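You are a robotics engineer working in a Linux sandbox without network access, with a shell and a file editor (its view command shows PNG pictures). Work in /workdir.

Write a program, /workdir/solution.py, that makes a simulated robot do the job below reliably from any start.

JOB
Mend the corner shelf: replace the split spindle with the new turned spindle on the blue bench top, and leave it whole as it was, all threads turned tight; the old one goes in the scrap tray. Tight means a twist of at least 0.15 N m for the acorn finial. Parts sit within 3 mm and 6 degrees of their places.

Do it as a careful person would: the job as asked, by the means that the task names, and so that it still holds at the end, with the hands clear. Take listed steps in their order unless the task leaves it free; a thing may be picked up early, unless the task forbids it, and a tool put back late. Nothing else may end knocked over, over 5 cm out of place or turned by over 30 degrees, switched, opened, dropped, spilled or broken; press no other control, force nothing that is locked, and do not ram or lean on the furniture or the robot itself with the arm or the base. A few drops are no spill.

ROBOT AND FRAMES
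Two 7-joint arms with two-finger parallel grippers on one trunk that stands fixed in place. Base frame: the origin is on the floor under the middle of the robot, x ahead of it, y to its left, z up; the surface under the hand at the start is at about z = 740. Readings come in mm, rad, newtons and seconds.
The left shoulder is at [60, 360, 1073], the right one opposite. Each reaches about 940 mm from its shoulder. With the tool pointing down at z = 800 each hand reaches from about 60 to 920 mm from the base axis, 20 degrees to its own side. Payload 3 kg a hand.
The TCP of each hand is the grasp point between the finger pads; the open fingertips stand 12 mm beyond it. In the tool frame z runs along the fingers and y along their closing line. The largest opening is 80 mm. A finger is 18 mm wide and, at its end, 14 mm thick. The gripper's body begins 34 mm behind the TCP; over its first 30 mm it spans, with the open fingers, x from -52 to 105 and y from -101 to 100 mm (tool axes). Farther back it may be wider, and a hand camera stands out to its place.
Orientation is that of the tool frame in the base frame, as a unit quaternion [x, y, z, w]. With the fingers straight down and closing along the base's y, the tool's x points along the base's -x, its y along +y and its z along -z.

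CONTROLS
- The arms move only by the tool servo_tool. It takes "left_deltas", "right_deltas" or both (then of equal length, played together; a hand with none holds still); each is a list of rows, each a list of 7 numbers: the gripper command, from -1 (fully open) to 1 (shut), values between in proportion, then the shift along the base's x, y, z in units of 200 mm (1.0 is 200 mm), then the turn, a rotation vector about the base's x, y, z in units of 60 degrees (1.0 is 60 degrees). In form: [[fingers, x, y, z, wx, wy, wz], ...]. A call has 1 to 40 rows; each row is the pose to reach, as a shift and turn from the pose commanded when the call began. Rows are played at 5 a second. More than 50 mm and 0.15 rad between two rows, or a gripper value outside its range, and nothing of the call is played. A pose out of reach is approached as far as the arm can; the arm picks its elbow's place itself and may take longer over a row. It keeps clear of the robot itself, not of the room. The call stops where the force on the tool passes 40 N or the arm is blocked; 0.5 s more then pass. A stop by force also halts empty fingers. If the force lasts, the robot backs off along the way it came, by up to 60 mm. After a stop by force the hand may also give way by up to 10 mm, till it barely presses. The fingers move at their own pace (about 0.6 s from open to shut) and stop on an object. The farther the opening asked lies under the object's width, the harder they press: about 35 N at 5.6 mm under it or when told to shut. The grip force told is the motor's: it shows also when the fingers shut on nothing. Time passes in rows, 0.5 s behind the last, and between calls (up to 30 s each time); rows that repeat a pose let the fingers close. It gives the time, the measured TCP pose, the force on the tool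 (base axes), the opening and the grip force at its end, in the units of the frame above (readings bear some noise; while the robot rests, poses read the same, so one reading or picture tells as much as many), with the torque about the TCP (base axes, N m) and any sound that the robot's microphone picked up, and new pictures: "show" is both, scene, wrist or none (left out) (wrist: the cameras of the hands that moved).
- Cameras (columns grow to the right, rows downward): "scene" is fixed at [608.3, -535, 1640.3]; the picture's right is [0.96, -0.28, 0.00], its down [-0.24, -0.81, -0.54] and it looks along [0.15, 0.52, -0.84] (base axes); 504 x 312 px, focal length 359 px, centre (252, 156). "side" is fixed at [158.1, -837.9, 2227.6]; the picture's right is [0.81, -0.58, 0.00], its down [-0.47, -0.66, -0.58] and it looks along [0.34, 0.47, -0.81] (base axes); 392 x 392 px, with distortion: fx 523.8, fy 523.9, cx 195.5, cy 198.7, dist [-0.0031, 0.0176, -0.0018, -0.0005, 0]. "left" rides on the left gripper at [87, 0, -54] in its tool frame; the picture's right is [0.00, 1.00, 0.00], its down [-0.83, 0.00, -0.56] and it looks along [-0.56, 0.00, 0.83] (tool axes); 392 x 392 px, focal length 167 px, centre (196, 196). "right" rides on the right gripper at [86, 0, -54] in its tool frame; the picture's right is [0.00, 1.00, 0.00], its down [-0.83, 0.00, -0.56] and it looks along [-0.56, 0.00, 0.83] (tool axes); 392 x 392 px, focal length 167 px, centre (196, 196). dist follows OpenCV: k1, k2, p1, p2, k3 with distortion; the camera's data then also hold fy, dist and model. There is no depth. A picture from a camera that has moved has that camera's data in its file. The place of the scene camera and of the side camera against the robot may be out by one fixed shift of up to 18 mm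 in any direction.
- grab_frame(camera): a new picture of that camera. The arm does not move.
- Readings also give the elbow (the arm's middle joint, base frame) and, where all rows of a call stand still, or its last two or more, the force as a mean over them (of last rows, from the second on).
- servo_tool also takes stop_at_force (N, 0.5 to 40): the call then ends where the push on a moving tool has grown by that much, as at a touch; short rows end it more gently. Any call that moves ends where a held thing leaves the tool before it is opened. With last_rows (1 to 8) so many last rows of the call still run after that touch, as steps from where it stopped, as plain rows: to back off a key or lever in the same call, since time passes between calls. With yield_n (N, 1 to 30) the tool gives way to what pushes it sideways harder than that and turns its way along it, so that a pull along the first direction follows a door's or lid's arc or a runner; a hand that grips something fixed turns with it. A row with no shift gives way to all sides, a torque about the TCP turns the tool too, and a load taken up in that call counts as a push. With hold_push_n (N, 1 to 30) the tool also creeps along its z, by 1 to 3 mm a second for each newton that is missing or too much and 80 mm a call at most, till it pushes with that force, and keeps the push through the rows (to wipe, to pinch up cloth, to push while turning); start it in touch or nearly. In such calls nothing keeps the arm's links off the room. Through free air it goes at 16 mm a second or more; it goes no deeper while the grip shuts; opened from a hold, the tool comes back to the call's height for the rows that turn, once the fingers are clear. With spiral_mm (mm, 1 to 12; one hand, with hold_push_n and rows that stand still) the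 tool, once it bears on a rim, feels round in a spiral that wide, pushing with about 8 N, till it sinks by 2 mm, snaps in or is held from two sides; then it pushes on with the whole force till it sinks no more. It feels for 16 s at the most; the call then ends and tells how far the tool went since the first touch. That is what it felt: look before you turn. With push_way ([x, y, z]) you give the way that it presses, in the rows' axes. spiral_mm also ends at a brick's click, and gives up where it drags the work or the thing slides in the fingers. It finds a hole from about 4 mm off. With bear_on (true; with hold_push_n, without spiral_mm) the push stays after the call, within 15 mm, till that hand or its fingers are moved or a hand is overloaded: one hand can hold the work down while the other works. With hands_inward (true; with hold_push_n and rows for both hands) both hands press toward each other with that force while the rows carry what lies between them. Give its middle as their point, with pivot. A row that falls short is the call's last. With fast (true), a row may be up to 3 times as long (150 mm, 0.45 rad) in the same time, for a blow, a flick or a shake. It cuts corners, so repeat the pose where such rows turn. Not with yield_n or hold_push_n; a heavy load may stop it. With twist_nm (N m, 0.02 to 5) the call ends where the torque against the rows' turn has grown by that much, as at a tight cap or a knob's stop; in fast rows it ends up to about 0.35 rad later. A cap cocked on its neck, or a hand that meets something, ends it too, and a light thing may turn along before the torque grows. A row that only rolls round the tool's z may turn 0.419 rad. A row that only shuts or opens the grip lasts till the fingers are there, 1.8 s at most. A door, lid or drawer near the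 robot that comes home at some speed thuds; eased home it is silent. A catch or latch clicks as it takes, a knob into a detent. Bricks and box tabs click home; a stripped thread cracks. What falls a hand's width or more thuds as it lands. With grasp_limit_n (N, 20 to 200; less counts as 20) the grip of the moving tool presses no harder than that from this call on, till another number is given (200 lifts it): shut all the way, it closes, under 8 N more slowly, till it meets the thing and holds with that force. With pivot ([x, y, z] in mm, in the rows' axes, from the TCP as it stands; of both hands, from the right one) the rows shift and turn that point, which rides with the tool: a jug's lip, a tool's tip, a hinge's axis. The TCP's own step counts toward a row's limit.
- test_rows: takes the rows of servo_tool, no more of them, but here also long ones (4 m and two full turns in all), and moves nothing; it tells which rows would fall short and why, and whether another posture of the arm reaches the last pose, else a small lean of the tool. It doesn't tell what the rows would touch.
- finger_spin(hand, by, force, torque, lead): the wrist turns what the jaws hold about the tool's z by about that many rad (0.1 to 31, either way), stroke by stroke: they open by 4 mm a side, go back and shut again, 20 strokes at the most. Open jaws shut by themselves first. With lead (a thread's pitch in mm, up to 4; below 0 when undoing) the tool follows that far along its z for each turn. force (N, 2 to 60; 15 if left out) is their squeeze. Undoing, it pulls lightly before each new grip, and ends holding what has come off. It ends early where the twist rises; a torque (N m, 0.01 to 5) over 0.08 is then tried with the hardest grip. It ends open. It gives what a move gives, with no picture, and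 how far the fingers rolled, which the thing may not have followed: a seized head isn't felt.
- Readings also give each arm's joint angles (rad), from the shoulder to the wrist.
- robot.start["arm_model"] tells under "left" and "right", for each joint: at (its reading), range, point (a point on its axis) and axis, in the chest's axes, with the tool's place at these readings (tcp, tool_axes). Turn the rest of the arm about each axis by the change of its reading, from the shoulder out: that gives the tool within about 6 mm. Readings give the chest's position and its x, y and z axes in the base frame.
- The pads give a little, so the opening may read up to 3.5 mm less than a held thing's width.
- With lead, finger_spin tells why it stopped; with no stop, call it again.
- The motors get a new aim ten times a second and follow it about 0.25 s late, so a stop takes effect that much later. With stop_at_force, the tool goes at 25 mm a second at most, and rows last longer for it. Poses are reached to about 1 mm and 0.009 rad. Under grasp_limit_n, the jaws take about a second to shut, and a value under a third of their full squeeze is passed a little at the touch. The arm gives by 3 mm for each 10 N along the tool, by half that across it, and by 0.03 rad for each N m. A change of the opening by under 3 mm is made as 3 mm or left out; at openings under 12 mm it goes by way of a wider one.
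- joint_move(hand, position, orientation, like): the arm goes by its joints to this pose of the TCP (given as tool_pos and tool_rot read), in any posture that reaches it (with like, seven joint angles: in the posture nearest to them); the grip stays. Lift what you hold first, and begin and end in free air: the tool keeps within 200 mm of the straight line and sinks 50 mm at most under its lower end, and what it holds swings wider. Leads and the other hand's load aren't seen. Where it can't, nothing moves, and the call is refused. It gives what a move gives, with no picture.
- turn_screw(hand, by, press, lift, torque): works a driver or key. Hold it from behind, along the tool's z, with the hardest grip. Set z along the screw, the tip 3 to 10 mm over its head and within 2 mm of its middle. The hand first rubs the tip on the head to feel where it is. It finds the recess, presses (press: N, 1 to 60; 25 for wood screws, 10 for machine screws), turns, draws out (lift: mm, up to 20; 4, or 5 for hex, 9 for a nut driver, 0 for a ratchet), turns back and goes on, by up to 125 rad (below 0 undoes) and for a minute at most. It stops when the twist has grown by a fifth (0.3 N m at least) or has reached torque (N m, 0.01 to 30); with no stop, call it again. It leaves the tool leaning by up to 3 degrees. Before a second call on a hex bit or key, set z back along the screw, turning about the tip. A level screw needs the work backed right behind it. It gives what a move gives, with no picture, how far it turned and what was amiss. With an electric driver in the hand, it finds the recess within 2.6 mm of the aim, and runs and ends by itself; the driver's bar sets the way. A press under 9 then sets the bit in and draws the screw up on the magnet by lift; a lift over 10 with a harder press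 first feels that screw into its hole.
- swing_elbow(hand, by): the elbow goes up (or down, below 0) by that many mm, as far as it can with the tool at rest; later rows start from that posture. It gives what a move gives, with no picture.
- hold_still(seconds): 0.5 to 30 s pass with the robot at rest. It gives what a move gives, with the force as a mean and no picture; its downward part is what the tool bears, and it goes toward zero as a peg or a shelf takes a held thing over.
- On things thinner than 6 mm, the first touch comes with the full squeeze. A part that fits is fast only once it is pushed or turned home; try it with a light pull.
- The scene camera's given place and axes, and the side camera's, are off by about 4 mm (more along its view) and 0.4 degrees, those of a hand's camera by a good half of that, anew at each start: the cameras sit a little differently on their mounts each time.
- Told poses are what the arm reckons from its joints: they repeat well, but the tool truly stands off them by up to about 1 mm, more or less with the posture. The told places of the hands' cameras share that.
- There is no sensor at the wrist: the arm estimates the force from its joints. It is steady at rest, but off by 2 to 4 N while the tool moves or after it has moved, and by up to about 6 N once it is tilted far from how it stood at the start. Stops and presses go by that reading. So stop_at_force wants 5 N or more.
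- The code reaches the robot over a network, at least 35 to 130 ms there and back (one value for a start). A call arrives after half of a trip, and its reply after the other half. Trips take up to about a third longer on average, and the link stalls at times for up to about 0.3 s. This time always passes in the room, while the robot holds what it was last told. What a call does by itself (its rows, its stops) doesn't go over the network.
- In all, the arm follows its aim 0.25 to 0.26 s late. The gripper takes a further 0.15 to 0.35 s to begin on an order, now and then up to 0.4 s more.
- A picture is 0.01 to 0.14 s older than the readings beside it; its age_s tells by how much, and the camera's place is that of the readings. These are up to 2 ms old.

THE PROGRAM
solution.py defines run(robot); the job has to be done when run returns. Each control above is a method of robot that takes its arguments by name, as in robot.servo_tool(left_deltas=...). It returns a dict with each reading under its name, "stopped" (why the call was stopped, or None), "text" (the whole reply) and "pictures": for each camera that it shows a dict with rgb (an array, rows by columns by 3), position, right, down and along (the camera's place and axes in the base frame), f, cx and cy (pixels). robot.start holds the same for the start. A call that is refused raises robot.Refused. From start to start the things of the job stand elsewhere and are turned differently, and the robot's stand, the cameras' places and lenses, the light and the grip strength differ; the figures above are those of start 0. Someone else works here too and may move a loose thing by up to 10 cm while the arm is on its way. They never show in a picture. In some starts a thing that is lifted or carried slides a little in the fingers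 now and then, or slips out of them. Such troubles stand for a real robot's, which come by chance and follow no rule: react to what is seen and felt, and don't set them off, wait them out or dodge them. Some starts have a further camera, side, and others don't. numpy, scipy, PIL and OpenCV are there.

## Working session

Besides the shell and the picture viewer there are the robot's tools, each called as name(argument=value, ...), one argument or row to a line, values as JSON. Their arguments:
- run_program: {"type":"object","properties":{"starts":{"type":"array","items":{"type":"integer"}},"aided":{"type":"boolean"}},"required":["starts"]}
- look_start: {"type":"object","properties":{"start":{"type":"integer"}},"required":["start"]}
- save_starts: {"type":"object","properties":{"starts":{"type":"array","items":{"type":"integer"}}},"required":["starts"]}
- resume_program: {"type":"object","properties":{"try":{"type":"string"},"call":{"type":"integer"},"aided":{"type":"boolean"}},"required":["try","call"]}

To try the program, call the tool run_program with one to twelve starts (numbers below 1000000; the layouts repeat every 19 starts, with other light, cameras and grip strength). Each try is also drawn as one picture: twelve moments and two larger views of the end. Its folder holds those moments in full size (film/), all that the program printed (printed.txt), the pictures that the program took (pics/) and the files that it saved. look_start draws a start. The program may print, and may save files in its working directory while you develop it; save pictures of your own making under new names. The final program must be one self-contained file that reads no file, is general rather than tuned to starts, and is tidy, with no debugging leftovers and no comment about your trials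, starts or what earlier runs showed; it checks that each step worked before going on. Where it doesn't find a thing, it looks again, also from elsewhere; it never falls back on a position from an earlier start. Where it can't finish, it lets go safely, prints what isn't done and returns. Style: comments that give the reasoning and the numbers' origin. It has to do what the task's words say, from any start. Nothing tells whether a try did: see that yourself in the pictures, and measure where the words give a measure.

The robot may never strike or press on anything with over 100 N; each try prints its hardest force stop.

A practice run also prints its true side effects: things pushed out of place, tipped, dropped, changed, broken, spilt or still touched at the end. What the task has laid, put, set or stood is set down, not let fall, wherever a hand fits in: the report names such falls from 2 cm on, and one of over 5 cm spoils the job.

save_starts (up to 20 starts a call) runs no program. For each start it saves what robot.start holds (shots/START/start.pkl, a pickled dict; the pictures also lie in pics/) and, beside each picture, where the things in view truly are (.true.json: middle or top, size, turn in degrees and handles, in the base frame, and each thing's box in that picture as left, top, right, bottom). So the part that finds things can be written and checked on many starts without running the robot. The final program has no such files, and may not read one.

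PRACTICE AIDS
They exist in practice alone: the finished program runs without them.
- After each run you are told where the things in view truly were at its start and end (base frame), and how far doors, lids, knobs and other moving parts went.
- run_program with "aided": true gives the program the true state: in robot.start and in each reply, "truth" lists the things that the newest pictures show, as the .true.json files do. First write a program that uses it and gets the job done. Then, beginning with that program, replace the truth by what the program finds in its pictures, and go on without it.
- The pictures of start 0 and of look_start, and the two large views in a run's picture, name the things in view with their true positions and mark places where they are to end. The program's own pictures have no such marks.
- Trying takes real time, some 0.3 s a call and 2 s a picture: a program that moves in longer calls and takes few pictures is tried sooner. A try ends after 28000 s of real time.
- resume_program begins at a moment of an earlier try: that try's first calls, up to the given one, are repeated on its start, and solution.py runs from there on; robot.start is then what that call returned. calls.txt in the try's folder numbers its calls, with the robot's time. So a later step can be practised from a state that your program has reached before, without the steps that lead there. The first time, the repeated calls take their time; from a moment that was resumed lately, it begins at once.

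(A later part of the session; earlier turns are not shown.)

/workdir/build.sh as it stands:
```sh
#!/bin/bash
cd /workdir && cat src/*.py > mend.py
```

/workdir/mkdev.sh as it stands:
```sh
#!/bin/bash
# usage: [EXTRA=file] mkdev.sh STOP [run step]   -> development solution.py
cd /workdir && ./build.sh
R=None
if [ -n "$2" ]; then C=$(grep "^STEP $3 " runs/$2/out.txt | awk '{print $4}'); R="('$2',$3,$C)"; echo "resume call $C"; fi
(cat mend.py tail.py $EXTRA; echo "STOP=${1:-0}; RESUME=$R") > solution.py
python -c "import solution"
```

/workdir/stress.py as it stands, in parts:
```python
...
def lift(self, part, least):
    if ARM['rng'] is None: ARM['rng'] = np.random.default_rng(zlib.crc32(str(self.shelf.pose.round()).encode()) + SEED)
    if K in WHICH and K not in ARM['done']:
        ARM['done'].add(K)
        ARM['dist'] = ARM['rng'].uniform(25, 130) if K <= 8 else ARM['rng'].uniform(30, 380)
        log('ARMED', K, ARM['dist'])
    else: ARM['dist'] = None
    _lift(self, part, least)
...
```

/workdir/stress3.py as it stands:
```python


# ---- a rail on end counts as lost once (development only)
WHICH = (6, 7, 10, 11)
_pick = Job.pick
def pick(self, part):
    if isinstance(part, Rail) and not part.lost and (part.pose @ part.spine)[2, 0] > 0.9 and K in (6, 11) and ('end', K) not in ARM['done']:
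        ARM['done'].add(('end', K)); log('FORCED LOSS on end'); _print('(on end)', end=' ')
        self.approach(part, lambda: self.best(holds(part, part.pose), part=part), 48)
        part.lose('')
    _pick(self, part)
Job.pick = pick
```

```bash
cd /workdir && cp -r src src_v9 && sed -i 's/^WHICH = (6, 7, 10, 11)/WHICH = (6, 9, 10)/' stress3.py && sed -i "s/ARM\['dist'\] = ARM\['rng'\].uniform(25, 130) if K <= 8 else ARM\['rng'\].uniform(30, 380)/ARM['dist'] = ARM['rng'].uniform(25, 130) if K <= 8 else ARM['rng'].uniform(20, 40) if K == 9 else ARM['rng'].uniform(100, 300)/" stress.py && grep -n "uniform" stress.py && EXTRA="stress.py stress3.py" ./mkdev.sh 11
```

```text
13:        ARM['dist'] = ARM['rng'].uniform(25, 130) if K <= 8 else ARM['rng'].uniform(20, 40) if K == 9 else ARM['rng'].uniform(100, 300)
```

run_program(
  starts=[711,713,710,704,706,709],
  aided=true,
)

```text
start 711: the program ran to its end; ended at 1290 s after 548 calls; force stops 0; side effects: none; picture: runs/072_start711/film.png
truly, at the start (base frame, mm): galleried corner shelf middle [499.0, -57.0, 793.0], turned 142.0 degrees; turned spindle middle [602.0, -10.0, 790.0], turned 142.0 degrees; turned spindle middle [615.0, -310.0, 789.0], turned -90.0 degrees; turned spindle middle [525.0, 51.0, 790.0], turned 142.0 degrees; turned spindle middle [610.0, -79.0, 790.0], turned 142.0 degrees; turned spindle middle [580.0, -118.0, 790.0], turned 142.0 degrees; turned spindle middle [549.0, -157.0, 790.0], turned 142.0 degrees; lower gallery rail middle [562.0, 22.0, 829.0], turned 142.0 degrees; upper gallery rail middle [579.0, -119.0, 829.0], turned -128.0 degrees; acorn finial middle [641.0, -40.0, 857.0], turned 142.0 degrees; acorn finial middle [486.0, 81.0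, 857.0], turned 142.0 degrees; acorn finial middle [519.0, -195.0, 857.0], turned 142.0 degrees; split spindle middle [563.0, 21.0, 790.0], turned 142.0 degrees; scrap tray top [615.0, 280.0, 744.0], turned -90.0 degrees; scrap tray middle [615.0, 280.0, 757.0], turned -90.0 degrees
truly, at the end (base frame, mm): galleried corner shelf middle [494.0, -57.0, 793.0], turned 142.0 degrees; turned spindle middle [596.0, -8.0, 790.0], turned 143.0 degrees; turned spindle middle [558.0, 22.0, 790.0], turned -58.0 degrees; turned spindle middle [519.0, 52.0, 790.0], turned 143.0 degrees; turned spindle middle [606.0, -77.0, 790.0], turned 142.0 degrees; turned spindle middle [576.0, -117.0, 790.0], turned 141.0 degrees; turned spindle middle [546.0, -156.0, 790.0], turned 140.0 degrees; lower gallery rail middle [556.0, 24.0, 829.0], turned 143.0 degrees; upper gallery rail middle [448.0, -322.0, 749.0], turned -60.0 degrees; acorn finial middle [350.0, 25.0, 759.0], turned 104.0 degrees; acorn finial middle [700.0, -200.0, 759.0], turned 82.0 degrees; acorn finial middle [349.0, -50.0, 759.0], turned 85.0 degrees; split spindle middle [612.0, 280.0, 752.0], turned -69.0 degrees; scrap tray top [615.0, 280.0, 744.0], turned -90.0 degrees; scrap tray middle [615.0, 280.0, 757.0], turned -90.0 degrees; shelf leaflet middle [925.0, -129.0, 873.0], turned -94.0 degrees
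Trying to take off the upper rail: the upper rail slipped out of the fingers
Trying to take off the upper rail: the upper rail can't be found
Trying to take off the upper rail: the upper rail can't be found
(on end) Trying to fit the new spindle: the new spindle slipped out of the fingers
Trying to fit the lower rail: the lower rail slipped out of the fingers

start 713: the program ran to its end; ended at 494 s after 196 calls; force stops 0; side effects: scrap tray was pushed out of place; picture: runs/072_start713/film.png
truly, at the start (base frame, mm): galleried corner shelf middle [506.0, -24.0, 793.0], turned -147.0 degrees; turned spindle middle [494.0, 89.0, 790.0], turned -147.0 degrees; turned spindle middle [665.0, -310.0, 789.0], turned -90.0 degrees; turned spindle middle [412.0, 35.0, 790.0], turned -147.0 degrees; turned spindle middle [563.0, 74.0, 790.0], turned -147.0 degrees; turned spindle middle [590.0, 33.0, 790.0], turned -147.0 degrees; turned spindle middle [617.0, -8.0, 790.0], turned -147.0 degrees; lower gallery rail middle [451.0, 61.0, 829.0], turned -147.0 degrees; upper gallery rail middle [591.0, 31.0, 829.0], turned -57.0 degrees; acorn finial middle [536.0, 116.0, 857.0], turned -147.0 degrees; acorn finial middle [371.0, 8.0, 857.0], turned -147.0 degrees; acorn finial middle [643.0, -49.0, 857.0], turned -147.0 degrees; split spindle middle [453.0, 62.0, 790.0], turned -147.0 degrees; scrap tray top [809.0, 50.0, 744.0], turned 36.0 degrees; scrap tray middle [809.0, 50.0, 757.0], turned 36.0 degrees
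truly, at the end (base frame, mm): galleried corner shelf middle [504.0, -26.0, 793.0], turned -146.0 degrees; turned spindle middle [490.0, 87.0, 790.0], turned -146.0 degrees; turned spindle middle [665.0, -310.0, 789.0], turned -90.0 degrees; turned spindle middle [408.0, 32.0, 790.0], turned -146.0 degrees; turned spindle middle [558.0, 73.0, 790.0], turned -147.0 degrees; turned spindle middle [586.0, 33.0, 790.0], turned -147.0 degrees; turned spindle middle [614.0, -8.0, 790.0], turned -147.0 degrees; lower gallery rail middle [447.0, 57.0, 829.0], turned -146.0 degrees; upper gallery rail middle [705.0, -500.0, 749.0], turned 150.0 degrees; acorn finial middle [525.0, -175.0, 759.0], turned 162.0 degrees; acorn finial middle [400.0, 200.0, 759.0], turned 155.0 degrees; acorn finial middle [450.0, -150.0, 759.0], turned 176.0 degrees; split spindle middle [449.0, 59.0, 790.0], turned -145.0 degrees; scrap tray top [627.0, -556.0, 744.0], turned -120.0 degrees
Trying to take off the upper rail: the upper rail slipped out of the fingers
Trying to take off the upper rail: there is no free spot for the upper rail
Trying to take off the upper rail: there is no free spot for the upper rail
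Trying to take off the upper rail: the hand has no room or reach for that
Trying to take off the upper rail: the hand has no room or reach for that
Trying to take off the upper rail: the hand has no room or reach for that
Trying to put away what the hand holds: the hand has no room or reach for that
Trying to put away what the hand holds: the hand has no room or reach for that
Trying to put away what the hand holds: the hand has no room or reach for that
Trying to put away what the hand holds: the hand has no room or reach for that
Trying to put away what the hand holds: the hand has no room or reach for that
Trying to put away what the hand holds: the hand has no room or reach for that
Not done: take off the upper rail; put the split spindle in the tray; fit the new spindle; fit the upper rail; fit the first finial; fit the corner finial; fit the third finial

start 710: the program ran to its end; ended at 1046 s after 487 calls; force stops 0; side effects: none; picture: runs/072_start710/film.png
truly, at the start (base frame, mm): galleried corner shelf middle [471.0, 4.0, 793.0], turned 104.0 degrees; turned spindle middle [582.0, -21.0, 790.0], turned 104.0 degrees; turned spindle middle [615.0, -260.0, 789.0], turned -90.0 degrees; turned spindle middle [558.0, 74.0, 790.0], turned 104.0 degrees; turned spindle middle [546.0, -81.0, 790.0], turned 104.0 degrees; turned spindle middle [499.0, -93.0, 790.0], turned 104.0 degrees; turned spindle middle [451.0, -106.0, 790.0], turned 104.0 degrees; lower gallery rail middle [569.0, 28.0, 829.0], turned 104.0 degrees; upper gallery rail middle [497.0, -94.0, 829.0], turned -166.0 degrees; acorn finial middle [594.0, -69.0, 857.0], turned 104.0 degrees; acorn finial middle [546.0, 122.0, 857.0], turned 104.0 degrees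; acorn finial middle [403.0, -118.0, 857.0], turned 104.0 degrees; split spindle middle [570.0, 26.0, 790.0], turned 104.0 degrees; scrap tray top [761.0, 138.0, 744.0], turned -93.0 degrees
truly, at the end (base frame, mm): galleried corner shelf middle [468.0, 2.0, 793.0], turned 105.0 degrees; turned spindle middle [579.0, -22.0, 790.0], turned 105.0 degrees; turned spindle middle [567.0, 26.0, 790.0], turned -149.0 degrees; turned spindle middle [554.0, 74.0, 790.0], turned 104.0 degrees; turned spindle middle [544.0, -82.0, 790.0], turned 105.0 degrees; turned spindle middle [496.0, -95.0, 790.0], turned 105.0 degrees; turned spindle middle [449.0, -107.0, 790.0], turned 104.0 degrees; lower gallery rail middle [566.0, 28.0, 829.0], turned 105.0 degrees; upper gallery rail middle [454.0, -377.0, 749.0], turned 150.0 degrees; acorn finial middle [400.0, 175.0, 759.0], turned 101.0 degrees; acorn finial middle [499.0, -291.0, 754.0], turned 16.0 degrees; acorn finial middle [375.0, 100.0, 759.0], turned 94.0 degrees; split spindle middle [755.0, 138.0, 752.0], turned -70.0 degrees; scrap tray top [761.0, 139.0, 744.0], turned -93.0 degrees; scrap tray middle [761.0, 139.0, 757.0], turned -93.0 degrees; shelf leaflet middle [966.0, 22.0, 873.0], turned -91.0 degrees
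Trying to take off the upper rail: the upper rail slipped out of the fingers
Trying to fit the new spindle: the new spindle slipped out of the fingers
Trying to fit the new spindle: the new spindle slipped out of the fingers
Trying to fit the lower rail: the lower rail slipped out of the fingers
Trying to fit the lower rail: the lower rail slipped out of the fingers

start 704: the program ran to its end; ended at 741 s after 347 calls; force stops 0; side effects: none; picture: runs/072_start704/film.png
truly, at the start (base frame, mm): galleried corner shelf middle [561.0, -96.0, 793.0], turned 111.0 degrees; turned spindle middle [674.0, -108.0, 790.0], turned 111.0 degrees; turned spindle middle [615.0, -360.0, 789.0], turned -90.0 degrees; turned spindle middle [638.0, -16.0, 790.0], turned 111.0 degrees; turned spindle middle [646.0, -171.0, 790.0], turned 111.0 degrees; turned spindle middle [600.0, -189.0, 790.0], turned 111.0 degrees; turned spindle middle [554.0, -207.0, 790.0], turned 111.0 degrees; lower gallery rail middle [656.0, -60.0, 829.0], turned 111.0 degrees; upper gallery rail middle [598.0, -190.0, 829.0], turned -159.0 degrees; acorn finial middle [692.0, -154.0, 857.0], turned 111.0 degrees; acorn finial middle [620.0, 30.0, 857.0], turned 111.0 degrees; acorn finial middle [508.0, -225.0, 857.0], turned 111.0 degrees; split spindle middle [656.0, -62.0, 790.0], turned 111.0 degrees; scrap tray top [615.0, 230.0, 744.0], turned -90.0 degrees; scrap tray middle [615.0, 230.0, 757.0], turned -90.0 degrees
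truly, at the end (base frame, mm): galleried corner shelf middle [557.0, -98.0, 793.0], turned 112.0 degrees; turned spindle middle [671.0, -108.0, 790.0], turned 113.0 degrees; turned spindle middle [652.0, -63.0, 790.0], turned -50.0 degrees; turned spindle middle [634.0, -17.0, 790.0], turned 112.0 degrees; turned spindle middle [643.0, -173.0, 790.0], turned 112.0 degrees; turned spindle middle [598.0, -191.0, 790.0], turned 112.0 degrees; turned spindle middle [552.0, -210.0, 790.0], turned 111.0 degrees; lower gallery rail middle [652.0, -61.0, 829.0], turned 112.0 degrees; upper gallery rail middle [427.0, 129.0, 749.0], turned -120.0 degrees; acorn finial middle [425.0, -50.0, 759.0], turned 59.0 degrees; acorn finial middle [400.0, -125.0, 759.0], turned 99.0 degrees; acorn finial middle [475.0, 25.0, 759.0], turned 116.0 degrees; split spindle middle [610.0, 232.0, 752.0], turned 80.0 degrees; scrap tray top [615.0, 230.0, 744.0], turned -90.0 degrees; shelf leaflet middle [925.0, -209.0, 873.0], turned -102.0 degrees; scrap tray middle [615.0, 230.0, 757.0], turned -90.0 degrees
Trying to take off the upper rail: the upper rail slipped out of the fingers
Trying to fit the new spindle: the new spindle slipped out of the fingers
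Trying to fit the lower rail: the lower rail slipped out of the fingers

start 706: the program ran to its end; ended at 1060 s after 522 calls; force stops 0; side effects: none; picture: runs/072_start706/film.png
truly, at the start (base frame, mm): galleried corner shelf middle [466.0, 11.0, 793.0], turned 163.0 degrees; turned spindle middle [546.0, 92.0, 790.0], turned 163.0 degrees; turned spindle middle [615.0, -260.0, 789.0], turned -90.0 degrees; turned spindle middle [452.0, 122.0, 790.0], turned 163.0 degrees; turned spindle middle [578.0, 31.0, 790.0], turned 163.0 degrees; turned spindle middle [564.0, -16.0, 790.0], turned 163.0 degrees; turned spindle middle [549.0, -63.0, 790.0], turned 163.0 degrees; lower gallery rail middle [497.0, 108.0, 829.0], turned 163.0 degrees; upper gallery rail middle [563.0, -18.0, 829.0], turned -107.0 degrees; acorn finial middle [593.0, 78.0, 857.0], turned 163.0 degrees; acorn finial middle [405.0, 136.0, 857.0], turned 163.0 degrees; acorn finial middle [535.0, -110.0, 857.0], turned 163.0 degrees; split spindle middle [499.0, 107.0, 790.0], turned 163.0 degrees; scrap tray top [615.0, 330.0, 744.0], turned -90.0 degrees; scrap tray middle [615.0, 330.0, 757.0], turned -90.0 degrees; shelf leaflet middle [896.0, 5.0, 873.0], turned -80.0 degrees
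truly, at the end (base frame, mm): galleried corner shelf middle [466.0, 12.0, 793.0], turned 163.0 degrees; turned spindle middle [545.0, 95.0, 790.0], turned 163.0 degrees; turned spindle middle [497.0, 108.0, 790.0], turned -61.0 degrees; turned spindle middle [450.0, 122.0, 790.0], turned 164.0 degrees; turned spindle middle [578.0, 33.0, 790.0], turned 163.0 degrees; turned spindle middle [564.0, -14.0, 790.0], turned 163.0 degrees; turned spindle middle [550.0, -61.0, 790.0], turned 163.0 degrees; lower gallery rail middle [496.0, 109.0, 829.0], turned 164.0 degrees; upper gallery rail middle [501.0, -321.0, 749.0], turned -90.0 degrees; acorn finial middle [400.0, -175.0, 759.0], turned 111.0 degrees; acorn finial middle [738.0, -164.0, 752.0], turned -54.0 degrees; acorn finial middle [375.0, -100.0, 759.0], turned 132.0 degrees; split spindle middle [613.0, 321.0, 752.0], turned -20.0 degrees; scrap tray top [615.0, 330.0, 744.0], turned -90.0 degrees; scrap tray middle [615.0, 330.0, 757.0], turned -90.0 degrees; shelf leaflet middle [896.0, 5.0, 873.0], turned -80.0 degrees
Trying to take off the upper rail: the upper rail slipped out of the fingers
(on end) Trying to fit the new spindle: the new spindle slipped out of the fingers
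Trying to fit the lower rail: the lower rail slipped out of the fingers

start 709: the program ran to its end; ended at 415 s after 158 calls; force stops 0; side effects: none; picture: runs/072_start709/film.png
truly, at the start (base frame, mm): galleried corner shelf middle [632.0, -158.0, 793.0], turned -176.0 degrees; turned spindle middle [676.0, -54.0, 790.0], turned -176.0 degrees; turned spindle middle [615.0, -310.0, 789.0], turned -90.0 degrees; turned spindle middle [578.0, -61.0, 790.0], turned -176.0 degrees; turned spindle middle [729.0, -100.0, 790.0], turned -176.0 degrees; turned spindle middle [732.0, -149.0, 790.0], turned -176.0 degrees; turned spindle middle [736.0, -198.0, 790.0], turned -176.0 degrees; lower gallery rail middle [625.0, -57.0, 829.0], turned -176.0 degrees; upper gallery rail middle [732.0, -151.0, 829.0], turned -86.0 degrees; acorn finial middle [725.0, -50.0, 857.0], turned -176.0 degrees; acorn finial middle [529.0, -64.0, 857.0], turned -176.0 degrees; acorn finial middle [739.0, -247.0, 857.0], turned -176.0 degrees; split spindle middle [627.0, -57.0, 790.0], turned -176.0 degrees; scrap tray top [630.0, 94.0, 744.0], turned -151.0 degrees; scrap tray middle [630.0, 94.0, 757.0], turned -151.0 degrees
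truly, at the end (base frame, mm): galleried corner shelf middle [630.0, -159.0, 793.0], turned -176.0 degrees; turned spindle middle [674.0, -54.0, 790.0], turned -176.0 degrees; turned spindle middle [615.0, -310.0, 789.0], turned -90.0 degrees; turned spindle middle [576.0, -61.0, 790.0], turned -175.0 degrees; turned spindle middle [727.0, -99.0, 790.0], turned -177.0 degrees; turned spindle middle [731.0, -149.0, 790.0], turned -177.0 degrees; turned spindle middle [734.0, -198.0, 790.0], turned -177.0 degrees; lower gallery rail middle [623.0, -58.0, 829.0], turned -176.0 degrees; upper gallery rail middle [815.0, -71.0, 754.0], turned -80.0 degrees; acorn finial middle [424.0, -175.0, 759.0], turned 147.0 degrees; acorn finial middle [475.0, -300.0, 759.0], turned 138.0 degrees; acorn finial middle [499.0, -225.0, 759.0], turned 167.0 degrees; split spindle middle [625.0, -57.0, 790.0], turned -175.0 degrees; scrap tray top [630.0, 94.0, 744.0], turned -151.0 degrees
Trying to take off the upper rail: the upper rail slipped out of the fingers
Trying to take off the upper rail: the hand can't get at the upper rail
Trying to take off the upper rail: the hand can't get at the upper rail
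Trying to take off the upper rail: the hand can't get at the upper rail
Trying to take off the upper rail: the hand can't get at the upper rail
Trying to take off the upper rail: the hand can't get at the upper rail
Not done: take off the upper rail; put the split spindle in the tray; fit the new spindle; fit the upper rail; fit the first finial; fit the corner finial; fit the third finial
```

```bash
cd /workdir && ./build.sh && cp mend.py solution.py && cp mend.py final_v8.py && python -c "import solution" && ls runs | tail -20 && grep -n "hunt@\|can't\|Trouble\|trouble" runs/072_start711/out.txt | head -40; echo ------; tail -60 runs/072_start713/out.txt | cut -c1-220
```

```text
065_start712
065_start713
065_start714
066_start713
067_start713
068_start713
069_start710
070_start705
070_start707
070_start708
070_start710
070_start711
070_start713
071_start711
072_start704
072_start706
072_start709
072_start710
072_start711
072_start713
187:  hunt@146 upper rail 0.27 [ 574.58 -118.29  816.9  -127.58] err (array([ -9.32, -34.4 ,   3.65]), 'tilt', 14.3, 90) 17s
195:  hunt@154 upper rail 0.37 [824.17 191.74 773.66  24.6 ] err (array([275.92, 164.91, -52.15]), 'tilt', 66.8, 0) 14s
203:  hunt@162 upper rail 0.3 [ 572.3  -113.48  809.8  -128.  ] err (array([-11.09, -29.98,  -3.31]), 'tilt', 10.0, 90) 12s
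209:  hunt@170 upper rail 0.21 [ 575.41 -116.16  819.21 -126.47] err (array([ -5.96, -33.65,   6.3 ]), 'tilt', 5.3, 90) 11s
215:  hunt@178 upper rail 0.0 None err  13s
223:  hunt@186 upper rail 0.24 [ 575.21 -116.41  816.23 -128.01] err (array([ -7.24, -33.19,   3.3 ]), 'tilt', 5.2, 90) 11s
230:  hunt@194 upper rail 0.44 [ 804.82 -718.06  785.27  179.12] err (array([ 221.78, -625.13,  -35.68]), 'tilt', 83.2, 90) 12s
231:PRINT Trying to take off the upper rail: the upper rail can't be found
240:  hunt@203 upper rail 0.27 [ 575.38 -119.67  818.25 -127.62] err (array([ -8.27, -35.53,   5.08]), 'tilt', 14.3, 90) 16s
248:  hunt@211 upper rail 0.37 [819.45 191.58 778.4  115.69] err (array([268.42, 160.81, -50.82]), 'tilt', 93.8, 0) 13s
256:  hunt@219 upper rail 0.29 [ 572.12 -113.25  809.98 -128.39] err (array([-11.06, -29.92,  -3.08]), 'tilt', 8.3, 90) 13s
262:  hunt@227 upper rail 0.23 [ 574.78 -117.12  820.17 -126.62] err (array([ -6.64, -34.47,   7.28]), 'tilt', 5.1, 90) 15s
268:  hunt@235 upper rail 0.0 None err  14s
276:  hunt@243 upper rail 0.28 [ 574.49 -117.13  817.79 -127.75] err (array([ -7.73, -34.52,   4.82]), 'tilt', 1.2, 90) 13s
283:  hunt@251 upper rail 0.42 [ 829.25 -717.95  786.01  172.52] err (array([ 246.11, -625.02,  -35.15]), 'tilt', 84.4, 90) 12s
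284:PRINT Trying to take off the upper rail: the upper rail can't be found
293:  hunt@260 upper rail 0.29 [ 573.9  -117.77  819.47 -126.96] err (array([ -8.7 , -34.43,   6.53]), 'tilt', 6.4, 90) 13s
301:  hunt@268 upper rail 0.77 [587.88 -87.37 822.89 143.21] err (array([-1.35,  0.69,  0.02]), 'tilt', 89.7, 90) 14s
390:  hunt@327 upper rail 0.83 [ 504.81 -466.99  854.38 -150.01] err (array([-0.98,  0.52,  0.38]), 'tilt', 90.0, 90) 14s
396:  hunt@335 upper rail 0.87 [ 504.86 -466.96  854.19 -149.72] err (array([-0.91,  0.51,  0.18]), 'tilt', 90.0, 90) 11s
566:  hunt@449 new spindle 0.98 [ 614.34 -309.74  750.42  -82.25] err (array([-0.74,  0.27, -0.58]), 'tilt', 0.1, 0) 6s
647:  hunt@507 lower rail 0.92 [ 721.76 -394.85  739.71   89.61] err (array([-0.99,  0.15, -0.29]), 'tilt', 1.6, 0) 11s
654:  hunt@515 lower rail 0.98 [ 722.42 -395.19  739.6    89.66] err (array([-0.57, -0.19, -0.4 ]), 'tilt', 0.0, 0) 11s
------
  fit@172 held rail 0.77 [-6.24  1.47 15.57] err (array([-0.31, -0.06,  0.56]), 'tilt', 2.4, 0) 
  fit@172 held rail 0.78 [-6.24  1.48 15.57] err (array([-0.32, -0.06,  0.56]), 'tilt', 2.4, 0) 
  fit@172 held rail 0.78 [-6.23  1.49 15.65] err (array([-0.33, -0.07,  0.48]), 'tilt', 2.4, 0) 
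  fit@172 held rail 0.73 [-6.38  1.26 14.69] err (array([-0.18,  0.11,  1.42]), 'tilt', 2.4, 0) 
  fit@172 held rail 0.78 [-6.25  1.47 15.52] err (array([-0.32, -0.05,  0.61]), 'tilt', 2.4, 0) 
  fit@172 held rail 0.77 [-6.24  1.48 15.54] err (array([-0.32, -0.06,  0.58]), 'tilt', 2.4, 0) 
  fit@172 held rail 0.43 [-9.43  0.79 12.53] err (array([-1.22,  2.84,  3.5 ]), 'tilt', 2.8, 0) 
  fit@172 held rail 0.44 [-9.36  0.88 13.01] err (array([-1.28,  2.77,  3.03]), 'tilt', 2.7, 0) 
  fit@172 held rail 0.41 [-9.08  1.31 14.86] err (array([-1.57,  2.43,  1.22]), 'tilt', 2.4, 0) 
  fit@172 held rail 0.4 [-9.    1.38 15.3 ] err (array([-1.61,  2.36,  0.8 ]), 'tilt', 2.4, 0) 
  fit@172 held rail 0.41 [-8.92  1.49 15.76] err (array([-1.68,  2.28,  0.35]), 'tilt', 2.4, 0) 
  fit@172 held rail 0.4 [-8.92  1.45 15.75] err (array([-1.64,  2.3 ,  0.35]), 'tilt', 2.4, 0) 
  fit@172 held rail 0.33 [-9.79  1.38 15.56] err (array([-2.01,  3.06,  0.54]), 'tilt', 2.4, 0) 
  fit@172 held rail 0.39 [-10.35   1.44  15.56] err (array([-2.34,  3.52,  0.52]), 'tilt', 2.4, 0) 
  fit@172 held rail 0.39 [-10.27   1.47  15.61] err (array([-2.32,  3.44,  0.48]), 'tilt', 2.4, 0) 
   .173 447s r 3 [549.7, -425.2, 887.6] q3 1.304 q7 -1.62 F [-1.5, 1.4, -3.2] w 26.8 42.2  
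  inhand@174 upper gallery rail [-3.3  1.3  7.6] tilt 0
  fit@174 held rail 0.83 [-6.31  1.3  15.57] err (array([-0.79,  0.58,  0.95]), 'tilt', 2.4, 0) 
   .175 449s r 4 [449.9, -449.8, 887.0] q3 1.627 q7 -1.686 F [-0.6, -0.8, -3.4] w 26.8 42.2  
  inhand@176 upper gallery rail [-3.9  1.1  7. ] tilt 0
  fit@176 held rail 0.81 [-6.26  1.45 15.59] err (array([-0.73, -0.16,  0.35]), 'tilt', 2.2, 0) 
PRINT Trying to take off the upper rail: there is no free spot for the upper rail
   .177 452s r 9 [540.6, -359.3, 1139.8] q3 2.098 q7 -1.684 F [-0.4, -0.7, -3.5] w 26.8 42.2  
   .178 456s r 17 [540.0, -360.8, 1139.8] q3 2.389 q7 0.204 F [-0.2, -1.1, -1.6] w 26.8 41.8  
   .179 461s r 0 [540.3, -360.0, 1139.5] q3 -0.215 q7 0.047 F [-0.7, 1.6, -2.5] w 26.8 42.2 {'position': [540, np.float64(-360.0), 1140], 'orientation': [0, 1, 0, 0], 'like': [0, -0.5, 0, 2.3, 0, 1.2, 0]} 
   .180 463s r 0 [369.6, -360.0, 1199.7] q3 -0.002 q7 0.0 F [0.1, 1.3, -3.1] w 26.8 42.1 {'position': [370, np.float64(-360.0), 1200], 'orientation': [0, 1, 0, 0], 'like': [0, -0.5, 0, 2.3, 0, 1.2, 0]} 
   .181 465s r 9 [370.3, -359.9, 1199.7] q3 0.19 q7 0.883 F [-0.4, 1.3, -1.2] w 26.8 42.4  
   .182 468s r 11 [474.1, -525.3, 886.5] q3 0.068 q7 0.661 F [-0.3, -0.2, -2.7] w 26.8 42.3  
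  inhand@183 upper gallery rail [-3.8  1.2  7.5] tilt 0
  fit@183 held rail 0.91 [-5.68 -0.06 15.99] err (array([-0.84, -0.26,  0.47]), 'tilt', 2.2, 0) 
   .184 470s r 4 [450.9, -450.1, 888.1] q3 0.14 q7 0.792 F [-0.5, -0.9, -2.5] w 26.8 42.1  
  inhand@185 upper gallery rail [-4.1  1.2  7.1] tilt 0
  fit@185 held rail 0.82 [-6.24 -0.11 16.17] err (array([-0.82, -0.57, -0.12]), 'tilt', 2.2, 0) 
   .186 472s r 4 [549.8, -399.3, 887.7] q3 0.197 q7 0.997 F [-1.0, -1.2, -3.1] w 26.8 41.9  
  inhand@187 upper gallery rail [-4.   1.4  6.7] tilt 0
  fit@187 held rail 0.83 [-6.36  0.15 16.41] err (array([-0.56, -0.78, -0.72]), 'tilt', 2.2, 0) 
   .188 474s r 6 [699.9, -501.4, 887.2] q3 0.155 q7 0.892 F [-1.6, 0.7, -3.2] w 26.8 42.2  
   .189 476s r 5 [700.4, -499.1, 888.3] q3 0.236 q7 0.415 F [0.0, -0.5, -3.2] w 26.8 42.0  
  inhand@190 upper gallery rail [-3.6  1.   7.3] tilt 0
  fit@190 held rail 0.92 [-5.47 -0.07 16.22] err (array([-0.46, -0.6 ,  0.08]), 'tilt', 2.5, 0) 
PRINT Trying to take off the upper rail: there is no free spot for the upper rail
PRINT Trying to take off the upper rail: the hand has no room or reach for that
PRINT Trying to take off the upper rail: the hand has no room or reach for that
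PRINT Trying to take off the upper rail: the hand has no room or reach for that
STEP 7 call 190 real 615: put away what the hand holds
PRINT Trying to put away what the hand holds: the hand has no room or reach for that
PRINT Trying to put away what the hand holds: the hand has no room or reach for that
PRINT Trying to put away what the hand holds: the hand has no room or reach for that
PRINT Trying to put away what the hand holds: the hand has no room or reach for that
PRINT Trying to put away what the hand holds: the hand has no room or reach for that
PRINT Trying to put away what the hand holds: the hand has no room or reach for that
STEP 8 call 190 real 616: let go
   .191 485s r 27 [700.6, -499.0, 756.5] q3 0.169 q7 0.445 F [-0.8, 0.4, 0.2] w 26.8 41.8 {'stop_at_force': 6} stopped in row 27 (right hand): the force on the tool changed by as much as was asked; the commanded pose now
   .192 486s r 1 [700.6, -499.0, 756.4] q3 0.169 q7 0.445 F [-0.8, 0.3, 0.4] w 48.8 0.0 {'grasp_limit_n': 200} 
STEP 9 call 192 real 635: clear the hand away
   .193 488s r 6 [700.2, -499.1, 869.3] q3 0.202 q7 0.41 F [-0.8, 0.2, -2.3] w 48.8 0.1  
   .194 490s r 10 [539.6, -360.2, 1139.5] q3 0.323 q7 -0.072 F [-0.1, -0.5, -0.7] w 48.8 0.1  
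   .195 492s r 0 [539.9, -360.4, 1139.9] q3 -0.22 q7 0.044 F [-0.3, 1.3, -1.0] w 48.8 0.0 {'position': [540, np.float64(-360.0), 1140], 'orientation': [0, 1, 0, 0], 'like': [0, -0.5, 0, 2.3, 0, 1.2, 0]} 
   .196 494s r 0 [369.8, -360.2, 1199.4] q3 0.0 q7 -0.002 F [-0.8, 1.5, -0.9] w 48.8 0.0 {'position': [370, np.float64(-360.0), 1200], 'orientation': [0, 1, 0, 0], 'like': [0, -0.5, 0, 2.3, 0, 1.2, 0]} 
PRINT Not done: take off the upper rail; put the split spindle in the tray; fit the new spindle; fit the upper rail; fit the first finial; fit the corner finial; fit the third finial
```

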